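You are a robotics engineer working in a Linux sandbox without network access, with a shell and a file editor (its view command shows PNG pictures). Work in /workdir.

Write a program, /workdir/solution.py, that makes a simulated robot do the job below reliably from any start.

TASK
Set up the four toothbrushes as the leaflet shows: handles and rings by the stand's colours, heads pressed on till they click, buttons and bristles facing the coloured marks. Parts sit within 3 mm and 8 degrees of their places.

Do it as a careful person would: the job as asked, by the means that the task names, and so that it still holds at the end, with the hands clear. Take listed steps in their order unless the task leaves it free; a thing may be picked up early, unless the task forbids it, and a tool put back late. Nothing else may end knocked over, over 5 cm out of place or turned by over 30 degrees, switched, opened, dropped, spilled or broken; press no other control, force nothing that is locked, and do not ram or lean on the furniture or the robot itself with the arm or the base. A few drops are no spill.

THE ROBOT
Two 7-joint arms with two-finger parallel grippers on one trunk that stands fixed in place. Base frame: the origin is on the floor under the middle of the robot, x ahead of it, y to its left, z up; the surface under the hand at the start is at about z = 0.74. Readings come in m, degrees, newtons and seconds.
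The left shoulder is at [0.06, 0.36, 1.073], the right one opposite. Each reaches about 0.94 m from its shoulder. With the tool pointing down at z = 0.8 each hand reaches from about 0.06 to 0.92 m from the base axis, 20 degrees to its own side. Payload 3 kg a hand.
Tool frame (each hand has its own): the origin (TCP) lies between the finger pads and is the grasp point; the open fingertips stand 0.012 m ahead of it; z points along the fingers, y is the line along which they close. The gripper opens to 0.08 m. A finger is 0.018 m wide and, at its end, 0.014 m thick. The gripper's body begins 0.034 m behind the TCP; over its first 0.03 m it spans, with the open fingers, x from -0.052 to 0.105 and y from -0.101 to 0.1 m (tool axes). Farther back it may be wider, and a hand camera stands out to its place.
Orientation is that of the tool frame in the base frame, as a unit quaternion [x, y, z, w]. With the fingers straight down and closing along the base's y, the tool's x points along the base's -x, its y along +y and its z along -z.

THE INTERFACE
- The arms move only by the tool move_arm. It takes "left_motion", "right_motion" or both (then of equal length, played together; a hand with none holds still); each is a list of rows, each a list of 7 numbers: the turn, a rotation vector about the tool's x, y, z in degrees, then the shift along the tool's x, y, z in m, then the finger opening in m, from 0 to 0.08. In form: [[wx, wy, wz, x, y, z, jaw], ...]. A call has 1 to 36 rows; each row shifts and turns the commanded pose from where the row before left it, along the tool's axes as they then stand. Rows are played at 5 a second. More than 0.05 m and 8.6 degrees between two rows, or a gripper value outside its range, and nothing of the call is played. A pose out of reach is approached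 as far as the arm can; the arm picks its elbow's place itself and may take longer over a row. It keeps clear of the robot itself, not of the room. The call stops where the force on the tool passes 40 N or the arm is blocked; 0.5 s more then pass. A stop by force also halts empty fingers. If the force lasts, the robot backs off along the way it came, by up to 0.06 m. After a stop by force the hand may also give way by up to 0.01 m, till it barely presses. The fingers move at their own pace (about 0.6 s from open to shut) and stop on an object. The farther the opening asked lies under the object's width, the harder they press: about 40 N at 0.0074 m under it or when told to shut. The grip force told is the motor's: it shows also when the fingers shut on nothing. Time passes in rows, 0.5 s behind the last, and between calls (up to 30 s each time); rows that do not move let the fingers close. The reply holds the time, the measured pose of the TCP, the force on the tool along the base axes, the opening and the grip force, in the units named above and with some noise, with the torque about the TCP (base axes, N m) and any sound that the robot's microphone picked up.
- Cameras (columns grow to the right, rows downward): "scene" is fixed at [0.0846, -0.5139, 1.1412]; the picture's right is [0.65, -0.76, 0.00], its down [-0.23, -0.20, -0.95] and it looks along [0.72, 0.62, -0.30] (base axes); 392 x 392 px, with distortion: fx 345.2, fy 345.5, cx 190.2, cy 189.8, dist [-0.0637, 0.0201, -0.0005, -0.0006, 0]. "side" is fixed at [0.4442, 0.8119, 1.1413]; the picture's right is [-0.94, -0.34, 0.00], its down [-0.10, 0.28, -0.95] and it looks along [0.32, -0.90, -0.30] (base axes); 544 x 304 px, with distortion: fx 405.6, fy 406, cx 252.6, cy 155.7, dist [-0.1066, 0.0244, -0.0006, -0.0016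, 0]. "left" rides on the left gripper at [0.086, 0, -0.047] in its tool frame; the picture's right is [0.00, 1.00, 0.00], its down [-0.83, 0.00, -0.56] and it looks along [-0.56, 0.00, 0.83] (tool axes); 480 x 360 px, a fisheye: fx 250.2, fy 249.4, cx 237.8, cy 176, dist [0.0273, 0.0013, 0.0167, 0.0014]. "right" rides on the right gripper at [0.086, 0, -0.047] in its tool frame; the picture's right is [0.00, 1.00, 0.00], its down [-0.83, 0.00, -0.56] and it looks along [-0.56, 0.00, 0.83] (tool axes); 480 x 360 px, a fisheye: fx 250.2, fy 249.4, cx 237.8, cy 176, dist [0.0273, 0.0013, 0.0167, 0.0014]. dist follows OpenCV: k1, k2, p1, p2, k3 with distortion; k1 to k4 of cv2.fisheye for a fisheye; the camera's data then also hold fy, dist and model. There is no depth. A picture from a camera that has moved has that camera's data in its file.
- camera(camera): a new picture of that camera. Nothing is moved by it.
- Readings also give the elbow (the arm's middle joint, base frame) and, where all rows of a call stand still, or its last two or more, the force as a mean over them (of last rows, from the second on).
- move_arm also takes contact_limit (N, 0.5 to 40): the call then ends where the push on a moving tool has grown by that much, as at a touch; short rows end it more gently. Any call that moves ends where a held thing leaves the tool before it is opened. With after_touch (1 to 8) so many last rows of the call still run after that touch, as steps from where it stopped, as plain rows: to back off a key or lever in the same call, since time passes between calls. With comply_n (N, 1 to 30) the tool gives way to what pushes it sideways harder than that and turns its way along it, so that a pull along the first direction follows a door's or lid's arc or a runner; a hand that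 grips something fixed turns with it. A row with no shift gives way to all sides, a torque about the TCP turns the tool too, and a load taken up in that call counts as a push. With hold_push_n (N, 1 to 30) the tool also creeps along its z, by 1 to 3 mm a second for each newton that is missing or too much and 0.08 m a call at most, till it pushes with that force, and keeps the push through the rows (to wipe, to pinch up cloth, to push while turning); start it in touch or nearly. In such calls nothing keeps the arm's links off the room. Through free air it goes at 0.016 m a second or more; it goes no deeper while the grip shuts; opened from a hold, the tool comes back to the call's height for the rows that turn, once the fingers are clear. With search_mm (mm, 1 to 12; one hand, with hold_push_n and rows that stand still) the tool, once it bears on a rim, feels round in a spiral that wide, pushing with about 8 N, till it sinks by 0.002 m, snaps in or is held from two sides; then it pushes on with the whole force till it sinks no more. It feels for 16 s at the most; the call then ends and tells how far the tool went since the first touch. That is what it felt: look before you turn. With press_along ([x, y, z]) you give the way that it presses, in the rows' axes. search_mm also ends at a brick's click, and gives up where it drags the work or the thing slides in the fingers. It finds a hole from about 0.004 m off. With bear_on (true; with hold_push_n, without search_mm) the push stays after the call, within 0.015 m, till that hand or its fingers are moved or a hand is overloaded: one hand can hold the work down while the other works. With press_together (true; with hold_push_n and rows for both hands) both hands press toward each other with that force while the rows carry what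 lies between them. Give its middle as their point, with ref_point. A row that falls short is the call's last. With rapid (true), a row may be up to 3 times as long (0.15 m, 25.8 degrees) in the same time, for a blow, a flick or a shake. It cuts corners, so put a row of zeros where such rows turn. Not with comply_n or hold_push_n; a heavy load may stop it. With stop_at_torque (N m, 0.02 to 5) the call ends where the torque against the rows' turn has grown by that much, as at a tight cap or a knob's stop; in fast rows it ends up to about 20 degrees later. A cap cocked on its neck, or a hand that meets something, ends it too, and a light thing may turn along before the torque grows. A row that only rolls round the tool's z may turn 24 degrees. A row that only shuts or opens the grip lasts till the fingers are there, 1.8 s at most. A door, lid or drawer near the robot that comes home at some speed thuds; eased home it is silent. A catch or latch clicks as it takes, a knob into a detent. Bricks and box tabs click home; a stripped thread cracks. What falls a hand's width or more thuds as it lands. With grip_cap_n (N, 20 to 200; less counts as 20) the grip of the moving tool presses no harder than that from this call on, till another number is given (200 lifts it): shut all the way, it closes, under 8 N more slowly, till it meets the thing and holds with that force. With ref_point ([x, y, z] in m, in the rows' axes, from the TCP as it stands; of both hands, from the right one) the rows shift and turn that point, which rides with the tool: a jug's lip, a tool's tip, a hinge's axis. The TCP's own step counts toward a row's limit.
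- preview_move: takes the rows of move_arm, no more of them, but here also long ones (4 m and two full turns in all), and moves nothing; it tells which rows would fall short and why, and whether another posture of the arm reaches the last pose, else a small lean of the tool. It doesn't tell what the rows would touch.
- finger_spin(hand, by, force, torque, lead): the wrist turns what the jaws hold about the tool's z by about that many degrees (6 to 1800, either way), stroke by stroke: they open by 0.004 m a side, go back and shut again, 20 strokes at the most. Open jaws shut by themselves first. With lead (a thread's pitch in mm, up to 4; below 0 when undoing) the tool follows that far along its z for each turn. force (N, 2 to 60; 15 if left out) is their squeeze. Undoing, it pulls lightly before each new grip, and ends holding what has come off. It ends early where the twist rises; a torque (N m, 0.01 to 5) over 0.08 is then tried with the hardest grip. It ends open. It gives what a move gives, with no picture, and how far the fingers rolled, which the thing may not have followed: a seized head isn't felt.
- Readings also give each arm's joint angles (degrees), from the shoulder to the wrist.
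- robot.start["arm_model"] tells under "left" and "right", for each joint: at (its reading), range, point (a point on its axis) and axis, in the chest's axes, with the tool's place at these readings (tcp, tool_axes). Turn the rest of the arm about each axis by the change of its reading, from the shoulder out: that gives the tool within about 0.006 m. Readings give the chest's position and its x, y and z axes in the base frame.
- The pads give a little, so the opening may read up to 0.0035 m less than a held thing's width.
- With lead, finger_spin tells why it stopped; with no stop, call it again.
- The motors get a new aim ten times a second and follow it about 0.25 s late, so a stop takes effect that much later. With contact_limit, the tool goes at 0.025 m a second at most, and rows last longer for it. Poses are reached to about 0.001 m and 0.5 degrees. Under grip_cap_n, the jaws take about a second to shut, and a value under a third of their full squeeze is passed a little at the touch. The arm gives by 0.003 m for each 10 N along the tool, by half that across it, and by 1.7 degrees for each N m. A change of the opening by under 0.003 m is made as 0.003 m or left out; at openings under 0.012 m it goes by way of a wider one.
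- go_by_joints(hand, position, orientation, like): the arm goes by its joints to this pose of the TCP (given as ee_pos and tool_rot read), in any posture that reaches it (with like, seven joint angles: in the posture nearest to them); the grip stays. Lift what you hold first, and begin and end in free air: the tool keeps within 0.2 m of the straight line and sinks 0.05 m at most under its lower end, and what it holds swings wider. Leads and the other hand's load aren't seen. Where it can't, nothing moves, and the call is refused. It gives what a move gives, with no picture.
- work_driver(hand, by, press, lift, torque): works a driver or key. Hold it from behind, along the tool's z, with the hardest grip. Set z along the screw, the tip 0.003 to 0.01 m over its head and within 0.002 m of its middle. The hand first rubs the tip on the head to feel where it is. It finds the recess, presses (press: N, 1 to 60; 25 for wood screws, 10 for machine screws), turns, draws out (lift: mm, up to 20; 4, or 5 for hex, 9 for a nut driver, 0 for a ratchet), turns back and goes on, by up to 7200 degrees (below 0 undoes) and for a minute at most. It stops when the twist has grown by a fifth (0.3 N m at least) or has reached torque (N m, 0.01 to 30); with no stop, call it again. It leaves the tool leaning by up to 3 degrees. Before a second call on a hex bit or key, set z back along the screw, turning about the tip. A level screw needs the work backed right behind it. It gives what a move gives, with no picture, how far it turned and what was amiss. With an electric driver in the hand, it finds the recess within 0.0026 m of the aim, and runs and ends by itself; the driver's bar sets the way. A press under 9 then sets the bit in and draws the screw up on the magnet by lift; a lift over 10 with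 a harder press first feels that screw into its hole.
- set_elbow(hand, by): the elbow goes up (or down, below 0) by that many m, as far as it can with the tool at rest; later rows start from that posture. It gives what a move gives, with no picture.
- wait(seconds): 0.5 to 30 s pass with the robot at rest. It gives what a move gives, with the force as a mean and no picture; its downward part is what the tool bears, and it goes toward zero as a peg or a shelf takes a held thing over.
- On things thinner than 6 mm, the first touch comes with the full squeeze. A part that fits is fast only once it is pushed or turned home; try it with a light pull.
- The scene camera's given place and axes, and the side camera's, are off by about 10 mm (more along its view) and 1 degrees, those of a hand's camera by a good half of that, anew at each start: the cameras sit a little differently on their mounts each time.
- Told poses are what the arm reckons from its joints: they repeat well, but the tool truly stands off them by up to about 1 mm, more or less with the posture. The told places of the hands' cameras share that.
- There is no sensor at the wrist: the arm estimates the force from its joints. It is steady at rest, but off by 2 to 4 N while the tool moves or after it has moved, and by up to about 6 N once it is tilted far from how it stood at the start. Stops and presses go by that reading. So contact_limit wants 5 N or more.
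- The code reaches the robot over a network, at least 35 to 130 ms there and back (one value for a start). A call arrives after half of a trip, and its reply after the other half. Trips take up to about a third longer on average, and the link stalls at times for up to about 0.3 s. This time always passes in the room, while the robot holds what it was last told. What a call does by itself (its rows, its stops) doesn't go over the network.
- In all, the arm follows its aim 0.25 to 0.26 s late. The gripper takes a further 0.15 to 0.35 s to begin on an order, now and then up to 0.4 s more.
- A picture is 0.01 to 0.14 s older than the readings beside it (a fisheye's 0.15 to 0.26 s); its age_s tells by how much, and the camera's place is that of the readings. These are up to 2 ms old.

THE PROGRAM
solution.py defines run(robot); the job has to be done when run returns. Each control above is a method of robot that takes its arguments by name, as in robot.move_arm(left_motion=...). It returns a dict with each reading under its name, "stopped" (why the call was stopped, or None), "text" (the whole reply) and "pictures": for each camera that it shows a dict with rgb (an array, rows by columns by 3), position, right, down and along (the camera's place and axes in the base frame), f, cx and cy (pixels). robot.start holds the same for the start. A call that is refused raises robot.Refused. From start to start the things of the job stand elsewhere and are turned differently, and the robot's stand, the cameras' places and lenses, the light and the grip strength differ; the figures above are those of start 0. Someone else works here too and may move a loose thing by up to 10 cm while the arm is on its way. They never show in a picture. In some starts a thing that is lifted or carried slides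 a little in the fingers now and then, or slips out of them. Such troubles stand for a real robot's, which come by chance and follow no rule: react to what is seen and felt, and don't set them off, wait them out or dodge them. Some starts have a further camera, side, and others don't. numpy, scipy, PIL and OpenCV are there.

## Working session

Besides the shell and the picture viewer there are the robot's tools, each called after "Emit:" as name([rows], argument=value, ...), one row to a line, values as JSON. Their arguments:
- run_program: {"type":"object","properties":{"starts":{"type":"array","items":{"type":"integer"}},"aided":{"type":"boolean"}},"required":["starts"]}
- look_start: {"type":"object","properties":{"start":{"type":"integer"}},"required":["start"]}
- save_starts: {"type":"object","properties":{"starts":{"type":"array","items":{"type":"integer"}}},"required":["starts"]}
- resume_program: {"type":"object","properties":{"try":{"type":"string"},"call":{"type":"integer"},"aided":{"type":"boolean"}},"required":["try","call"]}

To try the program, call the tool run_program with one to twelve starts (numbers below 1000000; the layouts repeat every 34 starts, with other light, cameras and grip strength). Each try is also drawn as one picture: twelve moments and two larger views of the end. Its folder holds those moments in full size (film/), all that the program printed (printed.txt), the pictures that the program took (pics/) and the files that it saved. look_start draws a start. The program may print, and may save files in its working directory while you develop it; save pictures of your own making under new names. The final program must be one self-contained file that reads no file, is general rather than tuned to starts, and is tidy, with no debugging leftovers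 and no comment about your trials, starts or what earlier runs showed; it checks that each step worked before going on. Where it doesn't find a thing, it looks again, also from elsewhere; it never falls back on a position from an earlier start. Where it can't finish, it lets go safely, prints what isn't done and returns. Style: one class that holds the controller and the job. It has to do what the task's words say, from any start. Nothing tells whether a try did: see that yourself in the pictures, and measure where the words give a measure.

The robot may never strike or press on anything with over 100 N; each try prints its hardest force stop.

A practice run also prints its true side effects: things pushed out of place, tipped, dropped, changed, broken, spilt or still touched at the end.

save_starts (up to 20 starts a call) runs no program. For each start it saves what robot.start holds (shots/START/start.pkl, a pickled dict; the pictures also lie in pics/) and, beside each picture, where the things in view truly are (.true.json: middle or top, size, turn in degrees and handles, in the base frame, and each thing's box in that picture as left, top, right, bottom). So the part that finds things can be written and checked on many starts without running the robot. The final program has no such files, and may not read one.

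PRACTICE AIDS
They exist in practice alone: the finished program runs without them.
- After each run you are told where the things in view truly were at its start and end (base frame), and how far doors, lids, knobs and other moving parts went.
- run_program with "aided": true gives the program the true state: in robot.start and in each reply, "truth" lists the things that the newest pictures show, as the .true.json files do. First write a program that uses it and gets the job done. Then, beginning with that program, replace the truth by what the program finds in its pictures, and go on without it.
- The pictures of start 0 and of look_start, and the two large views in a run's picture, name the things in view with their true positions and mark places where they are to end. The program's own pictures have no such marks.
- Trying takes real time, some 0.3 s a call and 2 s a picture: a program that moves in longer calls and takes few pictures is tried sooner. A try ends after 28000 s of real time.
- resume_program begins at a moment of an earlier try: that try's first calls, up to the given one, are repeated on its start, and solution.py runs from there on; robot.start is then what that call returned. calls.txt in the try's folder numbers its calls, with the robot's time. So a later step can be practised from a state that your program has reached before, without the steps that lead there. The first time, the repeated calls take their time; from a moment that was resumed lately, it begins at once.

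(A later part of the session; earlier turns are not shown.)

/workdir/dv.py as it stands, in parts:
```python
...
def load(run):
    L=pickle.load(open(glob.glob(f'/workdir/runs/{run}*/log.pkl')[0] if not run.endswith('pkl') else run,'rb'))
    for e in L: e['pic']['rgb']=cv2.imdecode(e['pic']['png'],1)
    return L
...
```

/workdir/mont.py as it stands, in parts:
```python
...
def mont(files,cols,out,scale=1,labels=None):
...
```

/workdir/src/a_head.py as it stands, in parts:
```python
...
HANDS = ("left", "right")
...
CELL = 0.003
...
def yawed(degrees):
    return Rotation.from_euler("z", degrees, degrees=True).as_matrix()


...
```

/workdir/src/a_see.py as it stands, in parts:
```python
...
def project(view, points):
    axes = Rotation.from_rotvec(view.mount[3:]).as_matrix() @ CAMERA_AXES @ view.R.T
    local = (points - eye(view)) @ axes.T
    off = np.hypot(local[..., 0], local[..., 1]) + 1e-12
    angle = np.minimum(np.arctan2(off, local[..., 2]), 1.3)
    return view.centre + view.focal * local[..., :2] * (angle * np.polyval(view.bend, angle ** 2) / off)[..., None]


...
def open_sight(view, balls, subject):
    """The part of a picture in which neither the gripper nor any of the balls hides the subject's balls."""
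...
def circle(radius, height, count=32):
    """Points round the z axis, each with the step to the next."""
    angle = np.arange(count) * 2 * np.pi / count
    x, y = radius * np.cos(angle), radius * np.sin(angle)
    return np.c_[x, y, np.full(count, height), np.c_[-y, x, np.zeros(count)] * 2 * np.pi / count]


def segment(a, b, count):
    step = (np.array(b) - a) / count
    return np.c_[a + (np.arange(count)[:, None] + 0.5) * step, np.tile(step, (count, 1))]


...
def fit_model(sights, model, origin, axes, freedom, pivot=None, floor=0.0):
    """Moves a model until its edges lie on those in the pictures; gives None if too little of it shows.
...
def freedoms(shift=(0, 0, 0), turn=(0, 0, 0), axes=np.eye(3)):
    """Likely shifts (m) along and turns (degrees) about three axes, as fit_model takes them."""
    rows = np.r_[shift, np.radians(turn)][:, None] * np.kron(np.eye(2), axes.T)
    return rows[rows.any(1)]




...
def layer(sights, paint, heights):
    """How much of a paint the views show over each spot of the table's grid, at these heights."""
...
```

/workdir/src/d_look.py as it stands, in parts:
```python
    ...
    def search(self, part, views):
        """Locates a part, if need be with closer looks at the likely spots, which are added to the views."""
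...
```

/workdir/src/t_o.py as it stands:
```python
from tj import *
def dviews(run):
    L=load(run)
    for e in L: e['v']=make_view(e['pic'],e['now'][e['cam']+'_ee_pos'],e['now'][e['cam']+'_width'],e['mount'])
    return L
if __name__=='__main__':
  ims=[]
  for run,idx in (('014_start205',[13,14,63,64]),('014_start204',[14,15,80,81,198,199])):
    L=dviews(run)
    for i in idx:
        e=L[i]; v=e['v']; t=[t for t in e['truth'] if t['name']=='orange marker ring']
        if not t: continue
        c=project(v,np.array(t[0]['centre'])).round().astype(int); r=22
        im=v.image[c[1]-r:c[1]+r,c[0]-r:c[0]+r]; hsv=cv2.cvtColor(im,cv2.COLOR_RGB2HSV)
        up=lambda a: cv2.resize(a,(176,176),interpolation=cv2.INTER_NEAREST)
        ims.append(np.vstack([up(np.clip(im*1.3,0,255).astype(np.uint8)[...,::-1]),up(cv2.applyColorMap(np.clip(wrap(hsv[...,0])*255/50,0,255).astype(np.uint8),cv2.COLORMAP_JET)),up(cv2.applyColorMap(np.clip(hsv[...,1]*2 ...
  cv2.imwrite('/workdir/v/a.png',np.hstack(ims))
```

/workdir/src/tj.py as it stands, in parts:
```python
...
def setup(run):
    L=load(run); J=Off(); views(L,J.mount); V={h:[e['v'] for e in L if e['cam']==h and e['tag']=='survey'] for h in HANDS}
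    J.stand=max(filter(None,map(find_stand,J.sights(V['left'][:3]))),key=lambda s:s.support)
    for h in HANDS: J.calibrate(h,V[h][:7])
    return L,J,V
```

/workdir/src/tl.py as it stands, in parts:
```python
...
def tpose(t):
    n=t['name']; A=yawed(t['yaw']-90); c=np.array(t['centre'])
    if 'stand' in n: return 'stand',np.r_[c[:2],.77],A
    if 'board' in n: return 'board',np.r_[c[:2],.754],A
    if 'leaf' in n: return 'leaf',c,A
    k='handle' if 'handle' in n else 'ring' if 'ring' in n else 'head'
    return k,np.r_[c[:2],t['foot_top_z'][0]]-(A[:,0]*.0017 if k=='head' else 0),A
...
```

View /workdir/v/a.png

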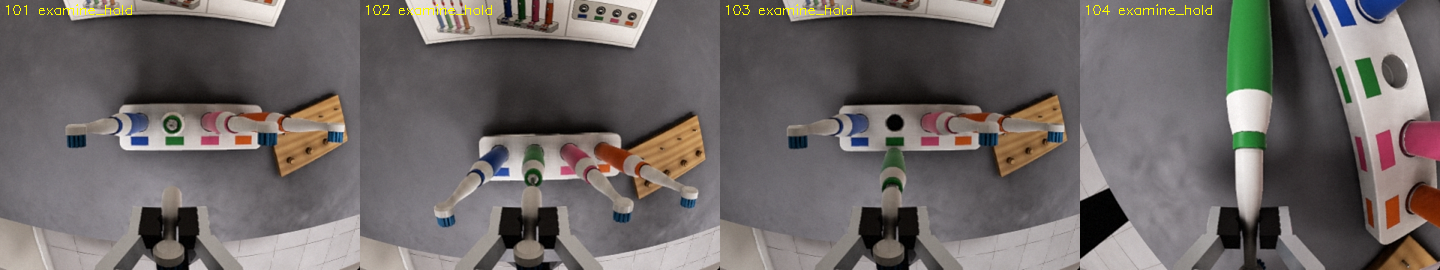

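```bash
cd /workdir && for s in 205 206 207 208 209 210 212; do echo $s; awk '/MOVE/{k=$4} /down/{printf "%s:%s ", substr(k,1,2), $6}' runs/015_start$s/dev.txt; echo; grep -A1 "heard: snap" runs/015_start$s/dev.txt | grep press | awk '{printf "%s ",$3}'; echo; done; grep -v "button\|locate" runs/015_start209/dev.txt | cut -c1-130 | grep -B12 -A5 -m1 "TROUBLE"
```

```text
205
ha:-1.1 ha:-0.5 ha:-0.1 ha:-0.5 ri:3.9 ri:3.4 ri:4.2 ri:4.4 he:6.5 he:6.3 he:10.4 he:11.9 
25 20 25 25 
206
ha:-0.0 ha:-0.5 ha:-0.7 ha:0.2 ri:5.1 ri:6.9 ri:7.3 ri:7.6 ri:11.2 ri:7.5 ri:7.4 ri:5.5 ri:2.5 ri:1.5 he:12.7 he:6.6 he:5.9 he:11.8 
25 20 14 20 
207
ha:0.1 ha:-0.2 ha:-0.0 ha:0.1 ri:4.9 ri:4.4 ri:3.5 ri:4.4 he:6.7 he:11.8 he:11.4 he:13.0 
20 20 20 
208
ha:0.7 ha:0.5 ha:1.8 ha:-0.5 ri:6.6 ri:4.7 ri:6.3 ri:6.7 ri:6.8 ri:7.1 ri:6.8 ri:7.0 ri:5.4 ri:5.2 ri:2.3 he:11.1 he:6.7 he:11.3 
25 20 25 
209
ha:0.3 ha:0.2 ha:-0.0 ha:-0.3 ri:4.2 ri:7.0 ri:7.0 ri:6.5 ri:6.1 ri:6.7 ri:6.5 ri:4.2 ri:3.3 ri:2.2 he:6.3 he:7.2 he:6.7 he:5.7 
20 20 20 20 
210
ha:0.2 ha:-0.6 ha:-0.8 ha:-1.4 ri:4.3 ri:4.9 ri:5.0 ri:0.5 he:6.3 he:5.7 he:10.1 he:5.3 
20 20 20 14 
212
ha:-0.9 ha:-0.5 ha:-0.2 ha:-0.2 ri:3.6 ri:4.5 ri:4.5 ri:4.7 he:6.3 he:6.0 he:6.7 he:6.2 
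20 20 20 20 
 402   68 hold sup 0.86 d [0.1 -0.0 0.1] rot  err [0.3 -0.3 1.6] TILT 2 
 402   68 host sup 0.76 d [-0.0 -0.3 0.0] rot  err [0.0 -0.4 -1.0] yaw+1 
 404   69 hold sup 0.77 d [-0.2 0.1 -0.4] rot  err [-0.2 -1.1 1.1] TILT 2 
 410    down [-1.0 0.0 0.0] 6.1 z 0.9115 F [0.8 1.5 0.1] w 0.0162 q [23 40 -2 95 -6 12 -168]
 415   70 hold sup 0.86 d [0.3 -0.1 0.7] rot [0.3 0.1 -0.0] err [0.8 -0.7 1.5] TILT 2 
 415   70 host sup 0.75 d [0.3 0.2 0.0] rot  err [0.4 -0.2 -1.0] yaw+2 
 417   71 hold sup 0.83 d [0.0 0.0 -0.0] rot  err [0.7 -1.1 1.9] TILT 2 
 423    down [0.0 1.0 0.0] 6.7 z 0.9114 F [1.6 1.5 1.6] w 0.0164 q [22 41 -1 95 -6 12 -168]
 428   72 hold sup 0.86 d [0.1 -0.1 0.2] rot  err [0.0 -1.0 2.1] TILT 2 
 428   72 host sup 0.77 d [-0.4 -0.4 0.0] rot  err [-0.0 -0.6 0.0] yaw+4 
 430   73 hold sup 0.79 d [-0.3 0.1 -0.6] rot  err [0.2 -0.4 0.7] TILT 2 
 436    down [0.0 -1.0 0.0] 6.5 z 0.9116 F [1.4 2.5 1.1] w 0.0164 q [22 41 -1 95 -7 12 -167]
 438 TROUBLE the green ring does not go in
 444   74 hold sup 0.82 d [0.4 -0.3 0.9] rot  err [1.0 -0.5 2.0] TILT 2 
 453   75 hold sup 0.76 d [-0.3 0.4 -1.1] rot  err [-0.3 -1.0 1.0] TILT 2 
 459   76 examine sup 0.81 d [-0.0 -3.3 0.0] rot  err [-0.0 -0.6 0.0] 
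 537 SURVEY bha:[-0.3 -0.5 -0.4]/0 gha:[0.3 -0.5 -0.6]/-7 pha:[-0.6 -0.0 -0.3]/-0 oha:[-0.1 0.8 -0.5]/-0 ori:[0.2 -0.2 0.6]/0
 537 MOVE green handle left tilt 20 az -6 h 0.1450 turn 7 seat inplace [0.786 0.077 0.748]
```

```bash
cd /workdir && cat > big.py <<'E'
import sys,re,glob
for f in sorted(sum([glob.glob(f'runs/{a}*/dev.txt') for a in sys.argv[1:]],[])):
    k=''
    for l in open(f):
        if 'MOVE' in l: k=' '.join(l.split()[2:5])
        m=re.search(r'(examine|hold|host) sup ([\d.]+) d \[(.*?)\] rot (\[(.*?)\])?',l)
        if m:
            d=max(abs(float(x)) for x in m[3].split()); r=max([abs(float(x)) for x in (m[5] or '0').split()])
            e=re.search(r'err \[(.*?)\]',l); e=max(abs(float(x)) for x in e[1].split()) if e else 0
            if d>2.3 or r>4 or float(m[2])<.5 or e>2.2: print(f[5:-8],k,l.strip()[:125])
        elif 'NO FIT' in l or 'refused' in l or ('!!' in l and 'snap' not in l): print(f[5:-8],k,l.strip()[:125])
E
python big.py 015 | grep -v 207; for s in 206 208 209 210 212; do grep MOVE runs/015_start$s/dev.txt | grep "inplace\|spare" | cut -c1-100; done
```

```text
015_start205 green ring right 295    !! stopped in row 7 (right hand): the held thing left the tool; the commanded pose is now the measured one
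015_start205 green handle right 534   89 examine sup 0.49 d [-0.3 -0.4 0.0] rot  err [-0.8 -1.0 -1.5] yaw+1
015_start205 pink head right 733   121 hold sup 0.76 d [0.5 0.1 -0.2] rot [0.3 0.6 14.5] err [0.3 -0.2 -0.3] yaw-1 TILT 1
015_start206 pink ring right 425   67 hold sup 0.82 d [0.0 0.0 0.1] rot  err [1.1 0.3 2.4] TILT 1
015_start206 pink ring right 437   68 hold sup 0.84 d [0.2 -0.0 0.3] rot  err [1.1 0.9 2.4] TILT 1
015_start206 pink ring right 439   69 hold sup 0.81 d [0.0 0.1 -0.0] rot  err [1.7 0.4 3.2] TILT 1
015_start206 pink ring right 453   70 hold sup 0.84 d [-0.0 -0.0 -0.0] rot  err [0.9 0.4 2.8] TILT 1
015_start206 pink ring right 455   71 hold sup 0.82 d [0.2 0.0 0.3] rot  err [1.7 0.2 3.1] TILT 1
015_start206 pink ring right 466   72 hold sup 0.84 d [-0.2 -0.0 -0.4] rot [0.2 -1.3 -0.0] err [1.3 0.3 2.6] TILT 2
015_start206 pink ring right 469   73 hold sup 0.85 d [0.1 0.0 0.2] rot  err [1.0 1.2 2.7] TILT 2
015_start206 pink ring right 481   74 hold sup 0.86 d [-0.1 -0.0 -0.2] rot  err [1.1 0.7 2.6] TILT 1
015_start206 pink ring right 483   75 hold sup 0.79 d [0.1 0.0 0.1] rot  err [1.8 0.1 2.3] TILT 1
015_start206 pink ring right 497   76 hold sup 0.87 d [-0.3 -0.1 -2.4] rot [0.7 0.3 0.0] err [1.1 0.2 2.4] TILT 2
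015_start206 green head left 926   141 hold sup 0.85 d [0.4 0.5 -2.9] rot [0.6 -0.4 -0.5] err [-0.2 0.7 -0.6] yaw+0 TILT 1
015_start208 green ring left 362   62 hold sup 0.83 d [0.7 -0.1 1.7] rot [1.9 0.7 -0.0] err [1.0 0.1 2.4] TILT 1
015_start208 green ring left 378   65 hold sup 0.81 d [-0.2 0.1 -0.4] rot  err [0.9 0.5 2.3] TILT 2
015_start208 pink ring right 459   78 hold sup 0.80 d [0.2 0.0 0.3] rot  err [0.5 -0.0 2.4] TILT 2
015_start208 green head left 844   139 host sup 0.46 d [0.6 0.5 0.0] rot  err [0.5 0.9 0.0] yaw-0
015_start208 pink head right 888    !! stopped in row 5 (right hand): the held thing left the tool; the commanded pose is now the measured one
015_start209 green ring left 389   66 hold sup 0.85 d [-0.0 0.1 -0.1] rot  err [0.7 -0.3 2.5] TILT 2
015_start209 green ring left 459   76 examine sup 0.81 d [-0.0 -3.3 0.0] rot  err [-0.0 -0.6 0.0]
015_start209 pink ring right 650   109 hold sup 0.73 d [0.2 -0.0 0.3] rot  err [1.2 -0.4 2.3] TILT 3
015_start209 green ring left 668   111 examine sup 0.10 d [1.7 -2.1 0.0] rot  err [-27.3 56.3 0.0]
015_start209 orange head right 971   159 hold sup 0.70 d [-0.4 -0.9 -3.1] rot [-1.1 0.5 0.8] err [-0.3 -0.5 -0.2] yaw+1 TILT 1
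 289 MOVE blue handle left tilt 40 az -36 h 0.1330 turn -4 seat inplace [0.786 0.187 0.747]
 743 MOVE green handle left tilt 30 az -4 h 0.1410 turn 4 seat inplace [0.787 0.129 0.747]
 263 MOVE blue handle left tilt 40 az -40 h 0.1330 turn 4 seat inplace [0.836 0.087 0.748]
 294 MOVE pink handle right tilt 40 az 1 h 0.1400 turn 4 seat inplace [0.836 -0.03 0.747]
 217 MOVE green handle left tilt 40 az -41 h 0.1330 turn 27 seat inplace [0.787 0.079 0.748]
 537 MOVE green handle left tilt 20 az -6 h 0.1450 turn 7 seat inplace [0.786 0.077 0.748]
 218 MOVE green handle left tilt 50 az 5 h 0.1320 turn 0 spare  [0.979 0.416 0.74]
 310 MOVE green handle left tilt 40 az -1 h 0.1400 turn 6 seat inplace [0.835 0.128 0.747]
 432 MOVE blue ring right tilt 25 az 15 h 0.0156 turn 10 spare  [0.738 -0.254 0.764]
 663 MOVE green head right tilt 30 az -15 h 0.0510 turn -5 spare  [0.78 -0.192 0.754]
 261 MOVE green handle left tilt 30 az -4 h 0.1410 turn 9 seat inplace [0.835 0.179 0.747]
 501 MOVE pink head right tilt 30 az 10 h 0.0510 turn 20 spare  [0.765 -0.203 0.754]
```

View /workdir/runs/015_start211/film.png

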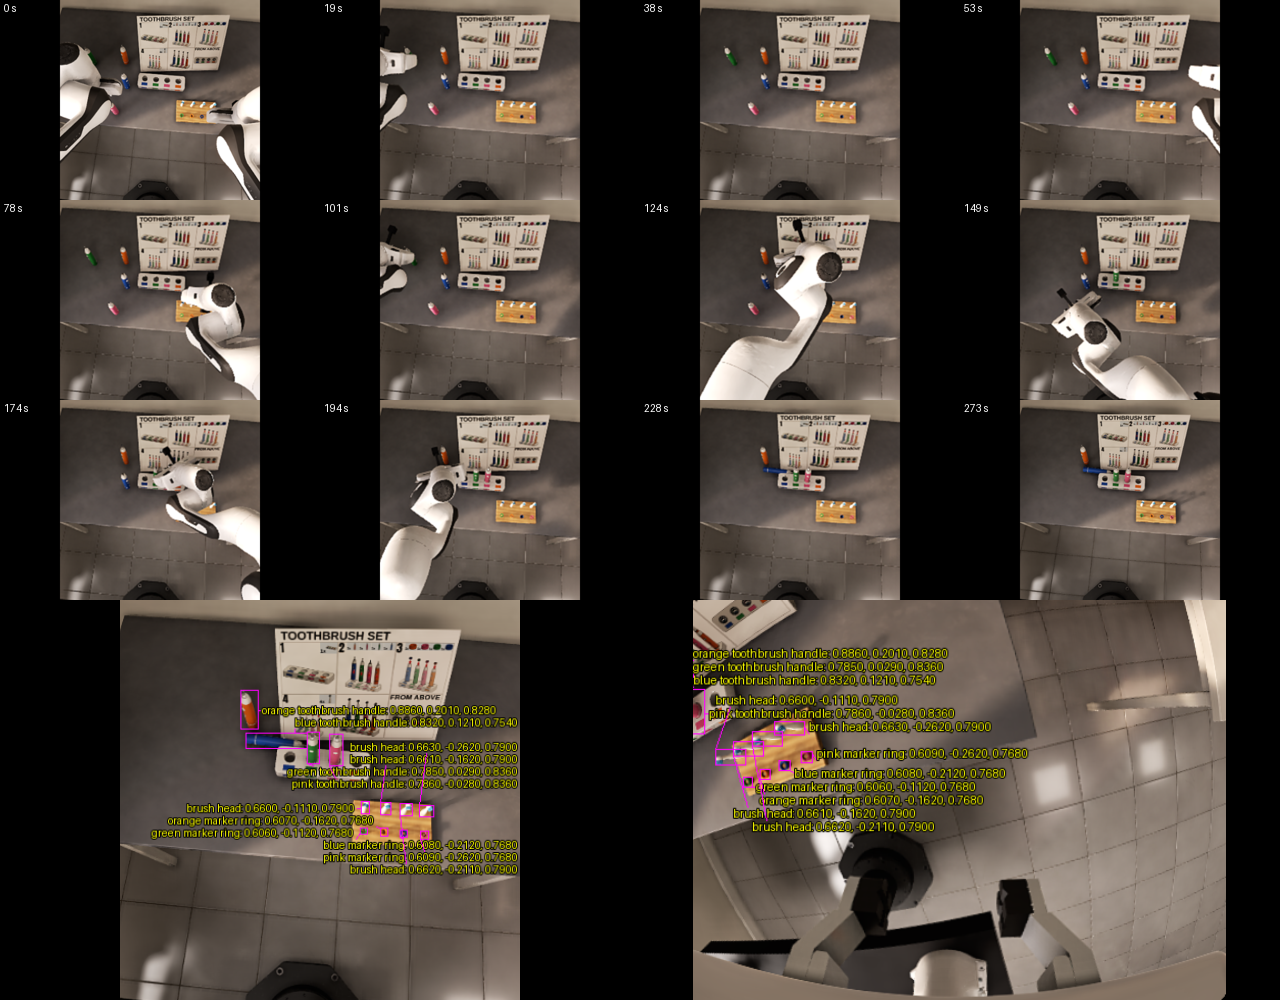

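```bash
cd /workdir && cat lay.py | head -20; python - <<'E'
import json,glob,numpy as np
seen=set()
for s in range(34):
    T={}
    for f in glob.glob(f'shots/{s}/pics/*.true.json'):
        for t in json.load(open(f))['things']: T[t['name']]=t
    lf=[t for n,t in T.items() if 'leaf' in n]; st=T.get('toothbrush charging stand')
    if s==0: print(list(T)); print(lf, st)
    if lf and st: l=lf[0]; print(s,np.round(np.array(l['centre'])-st['centre'],3),st['centre'][:2],l['yaw'],l['size'],l.get('tilt'),end=' | ' if s%2==0 else '\n')
E
```

```text
import json,glob,pickle,numpy as np
def truth(s):
    T={}
    for k in range(s%34,140,34):
      for f in glob.glob(f'/workdir/shots/{k}/pics/*.true.json'):
        for t in json.load(open(f))['things']:
            if not any(n==t['name'] and np.linalg.norm(np.subtract(c,t['centre']))<.005 for n,c in T): T[(t['name'],tuple(t['centre']))]=t
    return list(T.values())
def start(s): return pickle.load(open(f'/workdir/shots/{s}/start.pkl','rb'))
['blue toothbrush handle', 'blue marker ring', 'green toothbrush handle', 'green marker ring', 'pink toothbrush handle', 'pink marker ring', 'orange toothbrush handle', 'orange marker ring', 'brush head', 'brush head board', 'toothbrush charging stand']
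[] {'name': 'toothbrush charging stand', 'centre': [0.778, 0.05, 0.755], 'size': [0.244, 0.076, 0.03], 'yaw': -90.0, 'tilt': 0, 'foot_top_z': [0.74, 0.77], 'box': [64, 233, 191, 279]}
4 [ 0.204 -0.06   0.118] [0.828, 0.0] -102.0 [0.42, 0.193, 0.265] 0 | 9 [0.186 0.003 0.118] [0.778, 0.05] -97.0 [0.42, 0.193, 0.265] 0
13 [ 0.212 -0.082  0.118] [0.778, 0.1] -99.0 [0.42, 0.193, 0.265] 0
18 [ 0.199 -0.08   0.118] [0.778, 0.05] -98.0 [0.42, 0.193, 0.265] 0 | 25 [0.168 0.052 0.118] [0.778, 0.05] -85.0 [0.42, 0.193, 0.265] 0
```

```bash
cd /workdir/src && cat > t_l.py <<'E'
from tj import *
import json
rows=[]
for f in sorted(glob.glob('/workdir/runs/01[2345]_*/log.pkl')):
    L=pickle.load(open(f,'rb')); T={t['name']:t for e in L[:20] for t in (e.get('truth') or [])}
    l=[t for n,t in T.items() if 'leaf' in n]
    if l: print(f[14:-8],l[0]['name'],np.round(np.array(l[0]['centre'])-T['toothbrush charging stand']['centre'],3),l[0]['yaw'],l[0]['size'],end=' | ')
L,J,V=setup('013_start4'); l=[t for e in L for t in e['truth'] if 'leaf' in t['name']][0]
A=yawed(l['yaw']-90); c=np.array(l['centre']); ims=[]
for v in (V['left'][1],V['left'][3],V['right'][1],V['right'][3]):
    im=np.clip(v.image,0,255).astype(np.uint8)[...,::-1].copy()
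    for a,b in product(product((-1,1),repeat=3),repeat=2):
        if np.abs(np.subtract(a,b)).sum()==2 and a<b:
            P=c+(np.linspace(a,b,30)*[.193/2,.21,.265/2])@A.T
            cv2.polylines(im,[project(v,P).round().astype(np.int32)],0,(0,0,255),1)
    ims.append(im)
mont(ims,2,'/workdir/v/a.png',1.3)
E
python t_l.py
```

```text
012_start0 leaflet [ 0.25  -0.042  0.118] -106.0 [0.42, 0.193, 0.265] | 012_start3 leaflet [0.313 0.031 0.118] -93.0 [0.42, 0.193, 0.265] | 012_start6 leaflet [ 0.234 -0.035  0.118] -96.0 [0.42, 0.193, 0.265] | 013_start1 leaflet [ 0.191 -0.084  0.118] -94.0 [0.42, 0.193, 0.265] | 013_start10 leaflet [0.287 0.137 0.118] -94.0 [0.42, 0.193, 0.265] | 013_start12 leaflet [0.293 0.045 0.118] -82.0 [0.42, 0.193, 0.265] | 013_start13 leaflet [ 0.212 -0.082  0.118] -99.0 [0.42, 0.193, 0.265] | 013_start14 leaflet [ 0.185 -0.073  0.118] -91.0 [0.42, 0.193, 0.265] | 013_start2 leaflet [0.267 0.114 0.118] -84.0 [0.42, 0.193, 0.265] | 013_start4 leaflet [ 0.204 -0.06   0.118] -102.0 [0.42, 0.193, 0.265] | 013_start7 leaflet [ 0.174 -0.082  0.118] -84.0 [0.42, 0.193, 0.265] | 013_start8 leaflet [ 0.275 -0.028  0.118] -87.0 [0.42, 0.193, 0.265] | 013_start9 leaflet [0.186 0.003 0.118] -97.0 [0.42, 0.193, 0.265] | 014_start204 leaflet [ 0.25  -0.041  0.118] -106.0 [0.42, 0.193, 0.265] | 014_start205 leaflet [ 0.191 -0.084  0.118] -94.0 [0.42, 0.193, 0.265] | 015_start205 leaflet [ 0.191 -0.084  0.118] -94.0 [0.42, 0.193, 0.265] | 015_start206 leaflet [0.267 0.114 0.118] -84.0 [0.42, 0.193, 0.265] | 015_start207 leaflet [0.313 0.031 0.118] -93.0 [0.42, 0.193, 0.265] | 015_start208 leaflet [ 0.204 -0.06   0.118] -102.0 [0.42, 0.193, 0.265] | 015_start209 leaflet [ 0.292 -0.116  0.118] -89.0 [0.42, 0.193, 0.265] | 015_start210 leaflet [ 0.234 -0.035  0.118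] -96.0 [0.42, 0.193, 0.265] | 015_start211 leaflet [ 0.174 -0.082  0.118] -84.0 [0.42, 0.193, 0.265] | 015_start212 leaflet [ 0.275 -0.028  0.118] -87.0 [0.42, 0.193, 0.265] | 
```

View /workdir/v/a.png

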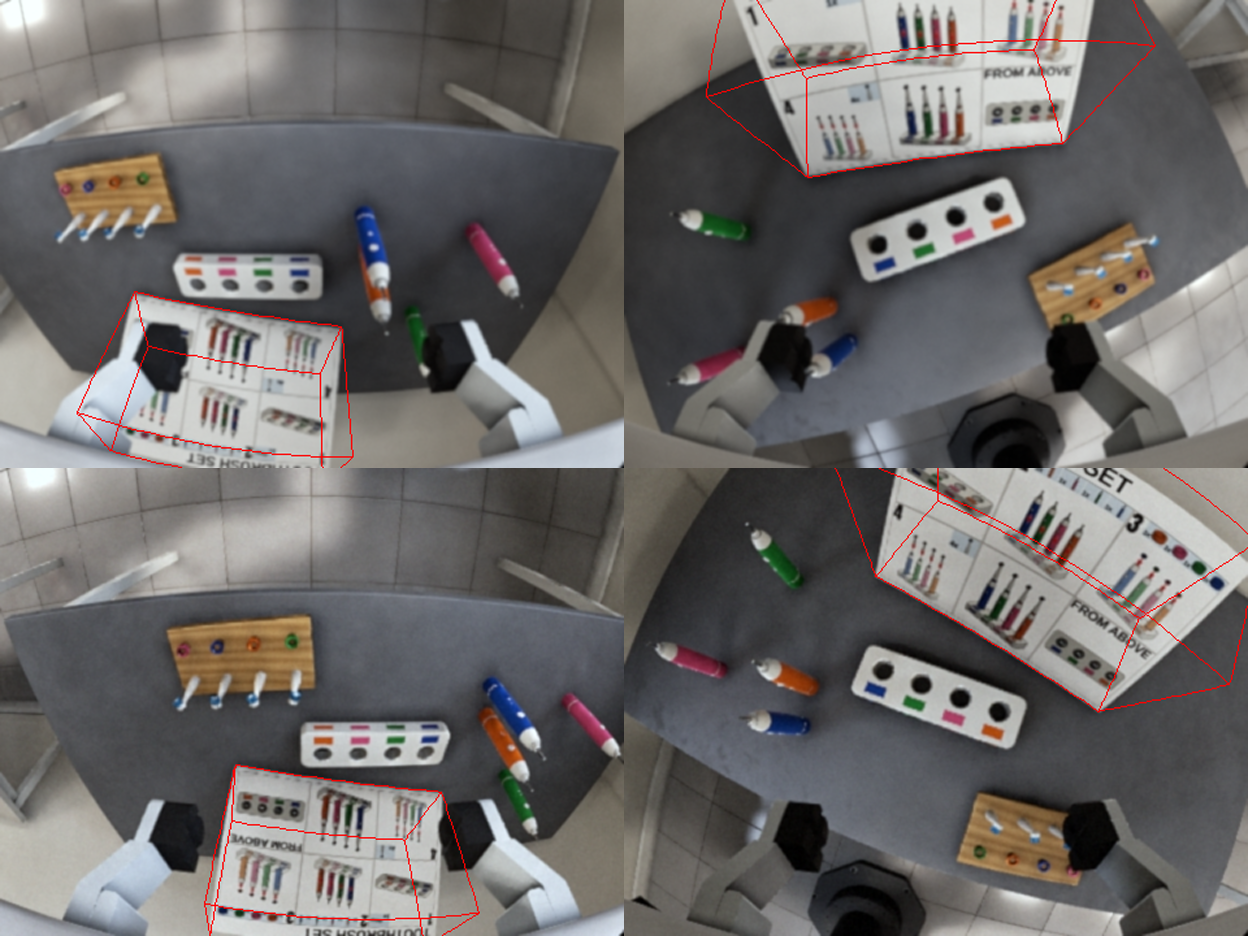

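```bash
cd /workdir/src && cat > t_l2.py <<'E'
from t_o import *
def leaf(L,th,n=.297):
    a=np.array([-np.sin(th),0,np.cos(th)])*n
    return np.concatenate([segment([0,-.21,.001],[0,.21,.001],40),segment([0,-.21,0],a+[0,-.21,0],30),segment([0,.21,0],a+[0,.21,0],30)]+([segment(a+[0,-.21,0],a+[0,.21,0],40)] if L else []))
ims=[]
for s in (205,206,207,208,209,210,211,212):
    L=dviews(f'015_start{s}'); st=pickle.loads(L[16]['state'])[0]; M={h:next(e['mount'] for e in L[16:] if e['cam']==h) for h in HANDS}
    V=[e['v'] for e in L[:14]]
    for e in L[:14]: e['v'].mount=M[e['cam']]; e['v'].paints['val']=e['v'].image.max(2)/np.percentile(e['v'].image.max(2),97)
    S=[(v,open_sight(v,np.zeros((0,4)),np.zeros((0,4)))) for v in V]
    l=[t for e in L for t in e['truth'] if 'leaf' in t['name']][0]; A=yawed(l['yaw']-90); o=np.r_[l['centre'][:2],.74]+A[:,0]*.193/2
    f=fit_model(S,lambda _:leaf(0,np.radians(26)),o,A,freedoms((.004,.004,0),(0,2,1),A))
    g=[fit_model(S,lambda _:leaf(1,np.radians(26),n),f.origin,f.axes,freedoms((.001,.001,0),(0,.3,.3),A)).support for n in (.28,.29,.295,.3)]
    print(s,((f.origin-o)@A*1e3).round(1),Rotation.from_matrix(A.T@f.axes).as_rotvec(degrees=True).round(1),round(f.support,2),np.round(g,2))
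    im=cv2.cvtColor((np.clip(layer(S,'val',[.74]),0,1)*255).astype(np.uint8),8)[::-1,::-1].copy()
    for dx in (.2,.25): 
        r=int((1.14-(st.top[0]-dx))/CELL); im[r,::6]=(0,0,255)
    for dy in (-.3,.3): im[::6,int((.8-st.top[1]-dy)/CELL)]=(0,0,255)
    ims.append(im)
mont(ims,3,'/workdir/v/a.png',.9)
E
python t_l2.py; cd ..; grep -B4 "rot \[0.3 0.6 14.5\|-2.9\] rot\|-3.1\] rot" runs/015_start20[569]/dev.txt | cut -c19-100 | grep -v examine
```

```text
205 [0.4 0.8 0. ] [ 0.  -2.6 -0. ] 0.88 [0.84 0.82 0.83 0.85]
206 [-2.5 -0.7  0. ] [-0.  -1.4 -0.2] 0.91 [0.9  0.91 0.91 0.9 ]
207 [-1.7  0.   0. ] [ 0.  -2.2  0.1] 0.87 [0.85 0.86 0.86 0.87]
208 [-1.5 -0.1  0. ] [-0.  -1.9 -0. ] 0.86 [0.81 0.83 0.83 0.84]
209 [-2.   0.8  0. ] [ 0.  -1.5  0.2] 0.88 [0.86 0.89 0.88 0.89]
210 [-1.   0.2  0. ] [ 0.  -2.3  0.6] 0.89 [0.87 0.88 0.87 0.88]
211 [-1.2  0.7  0. ] [-0.  -2.4  0.2] 0.77 [0.73 0.74 0.75 0.76]
212 [-1.   0.2  0. ] [ 0.  -2.3  0.4] 0.89 [0.89 0.89 0.89 0.89]
dev.txt- 727    shut z 0.8055 F [1.3 0.0 -0.2] w 0.0081 q [5 34 -6 123 0 4 -170]
dev.txt- 729   120 hold sup 0.85 d [-0.5 -0.5 -0.5] rot [-0.9 0.0 0.2] err [-0.8 -
dev.txt: 733   121 hold sup 0.76 d [0.5 0.1 -0.2] rot [0.3 0.6 14.5] err [0.3 -0.2

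dev.txt- 914    shut z 0.8047 F [0.2 0.7 2.2] w 0.008 q [46 49 -9 92 -5 21 -149]
dev.txt- 917   140 hold sup 0.81 d [-0.4 -0.8 -0.1] rot [-1.3 0.2 -1.4] err [-0.0 
dev.txt: 926   141 hold sup 0.85 d [0.4 0.5 -2.9] rot [0.6 -0.4 -0.5] err [-0.2 0.

dev.txt- 962    shut z 0.8052 F [-0.8 -0.1 1.4] w 0.0082 q [-8 52 12 87 -8 22 -194
dev.txt- 965   158 hold sup 0.71 d [-0.1 0.5 -0.2] rot [0.5 -0.0 -0.3] err [0.1 -0
dev.txt: 971   159 hold sup 0.70 d [-0.4 -0.9 -3.1] rot [-1.1 0.5 0.8] err [-0.3 -
```

View /workdir/v/a.png

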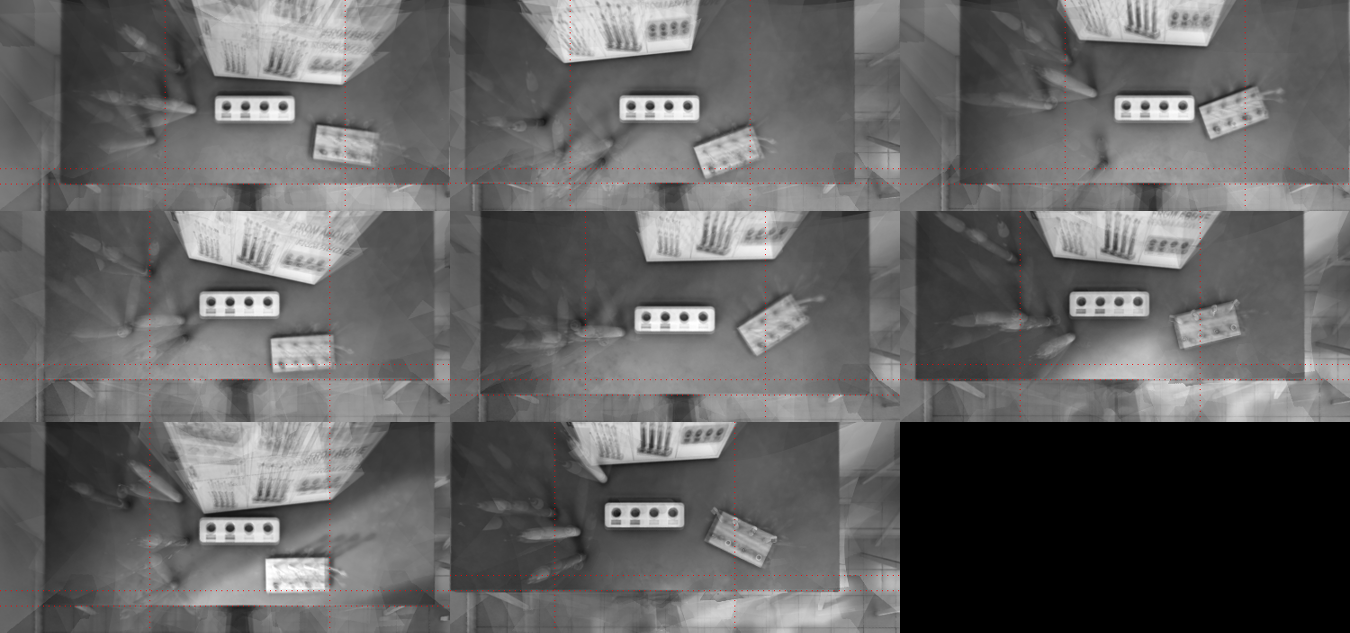

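```bash
cd /workdir/src && cat > t_g.py <<'E'
from t_o import *
L=dviews('015_start212'); ims=[]
idx=[i for i,e in enumerate(L) if e['tag']=='examine' and e['now'][e['cam']+'_ee_pos'][1]<-.05][-3:]
for i in (idx[0],idx[2]):
    e=L[i]; v=e['v']; b=[tpose(t) for t in e['truth'] if 'board' in t['name']][0]
    k=3; im=cv2.resize(np.clip(v.image,0,255).astype(np.uint8)[...,::-1],None,fx=k,fy=k,interpolation=cv2.INTER_CUBIC)
    for x,y in product((-.028,.028),(-.075,-.025,.025,.075)):
        for z in (0,.01,.02): cv2.circle(im,tuple(((project(v,b[1]+b[2]@[x,y,z])+.5)*k).astype(int).tolist()),2,(0,0,255),-1)
    ims.append(im[:800,200:1240])
mont(ims,2,'/workdir/v/a.png',.75)
E
python t_g.py
```

```text
(no output)
```

View /workdir/v/a.png

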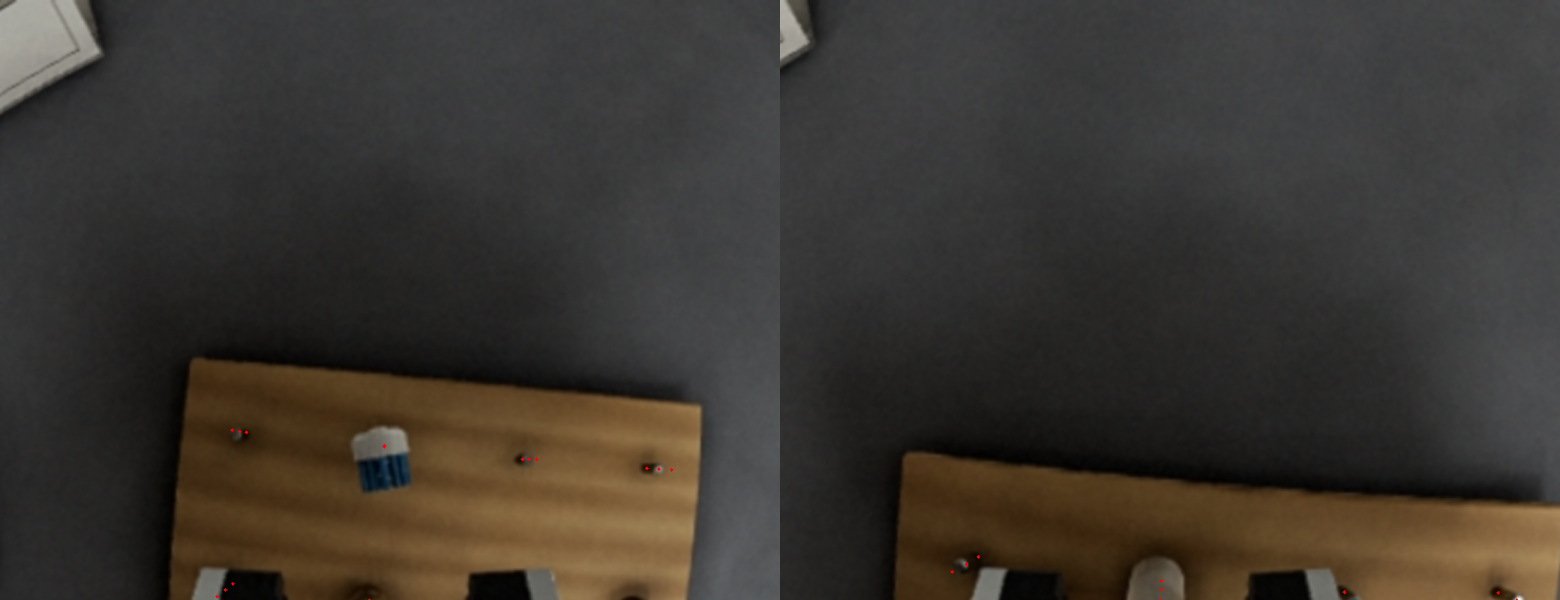

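```bash
cd /workdir && python - <<'E'
import pickle,numpy as np
L=pickle.load(open('runs/015_start209/log.pkl','rb'))
last=None
for i,e in enumerate(L[76:113],76):
    t=[t for t in e['truth'] if t['name']=='green marker ring']
    if t and (t[0]['centre']!=last or i>108): last=t[0]['centre']; print(i,e['tag'],e['now']['time_s'],last,'L',e['now']['left_ee_pos'],'R',e['now']['right_ee_pos'])
E
grep -A3 "66[0-9] MOVE\|65[0-9] MOVE" runs/015_start209/dev.txt | cut -c1-120; grep " 66[0-9]\.\| 65[89]\." runs/015_start209/calls.txt | tr '\n' ';'
```

```text
76 examine 459.0 [0.668, -0.014, 0.744] L [0.6673, -0.0108, 0.7867] R [0.5201, -0.5, 1.12]
109 examine_hold 649.8 [0.668, -0.014, 0.744] L [0.5198, 0.5003, 1.1195] R [0.7852, 0.0204, 0.9557]
110 examine 659.6 [0.668, -0.014, 0.744] L [0.5198, 0.5003, 1.1195] R [0.783, 0.0203, 0.9532]
111 examine 668.3 [0.697, -0.072, 0.744] L [0.6183, 0.0151, 0.8055] R [0.5198, -0.4999, 1.1202]
112 tour 677.0 [0.697, -0.072, 0.744] L [0.5501, 0.42, 1.1002] R [0.5198, -0.4999, 1.1202]
 660 MOVE green ring left tilt 25 az -30 h 0.0156 turn 5 seat  [0.668 -0.014 0.74]
 668   111 examine sup 0.10 d [1.7 -2.1 0.0] rot  err [-27.3 56.3 0.0] 
 668 TROUBLE the green ring is not where it was
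 719   119 locate blue handle 1 0.88 [0.785 0.135 0.748] sup 0.88 paint 0.74 hd -180 up 1.00
534 658.6 s move_arm;535 659.6 s wait;536 659.7 s camera;537 660.9 s move_arm;538 661.9 s move_arm;539 664.7 s go_by_joints;540 667.3 s go_by_joints;541 668.3 s wait;542 668.4 s camera;
```

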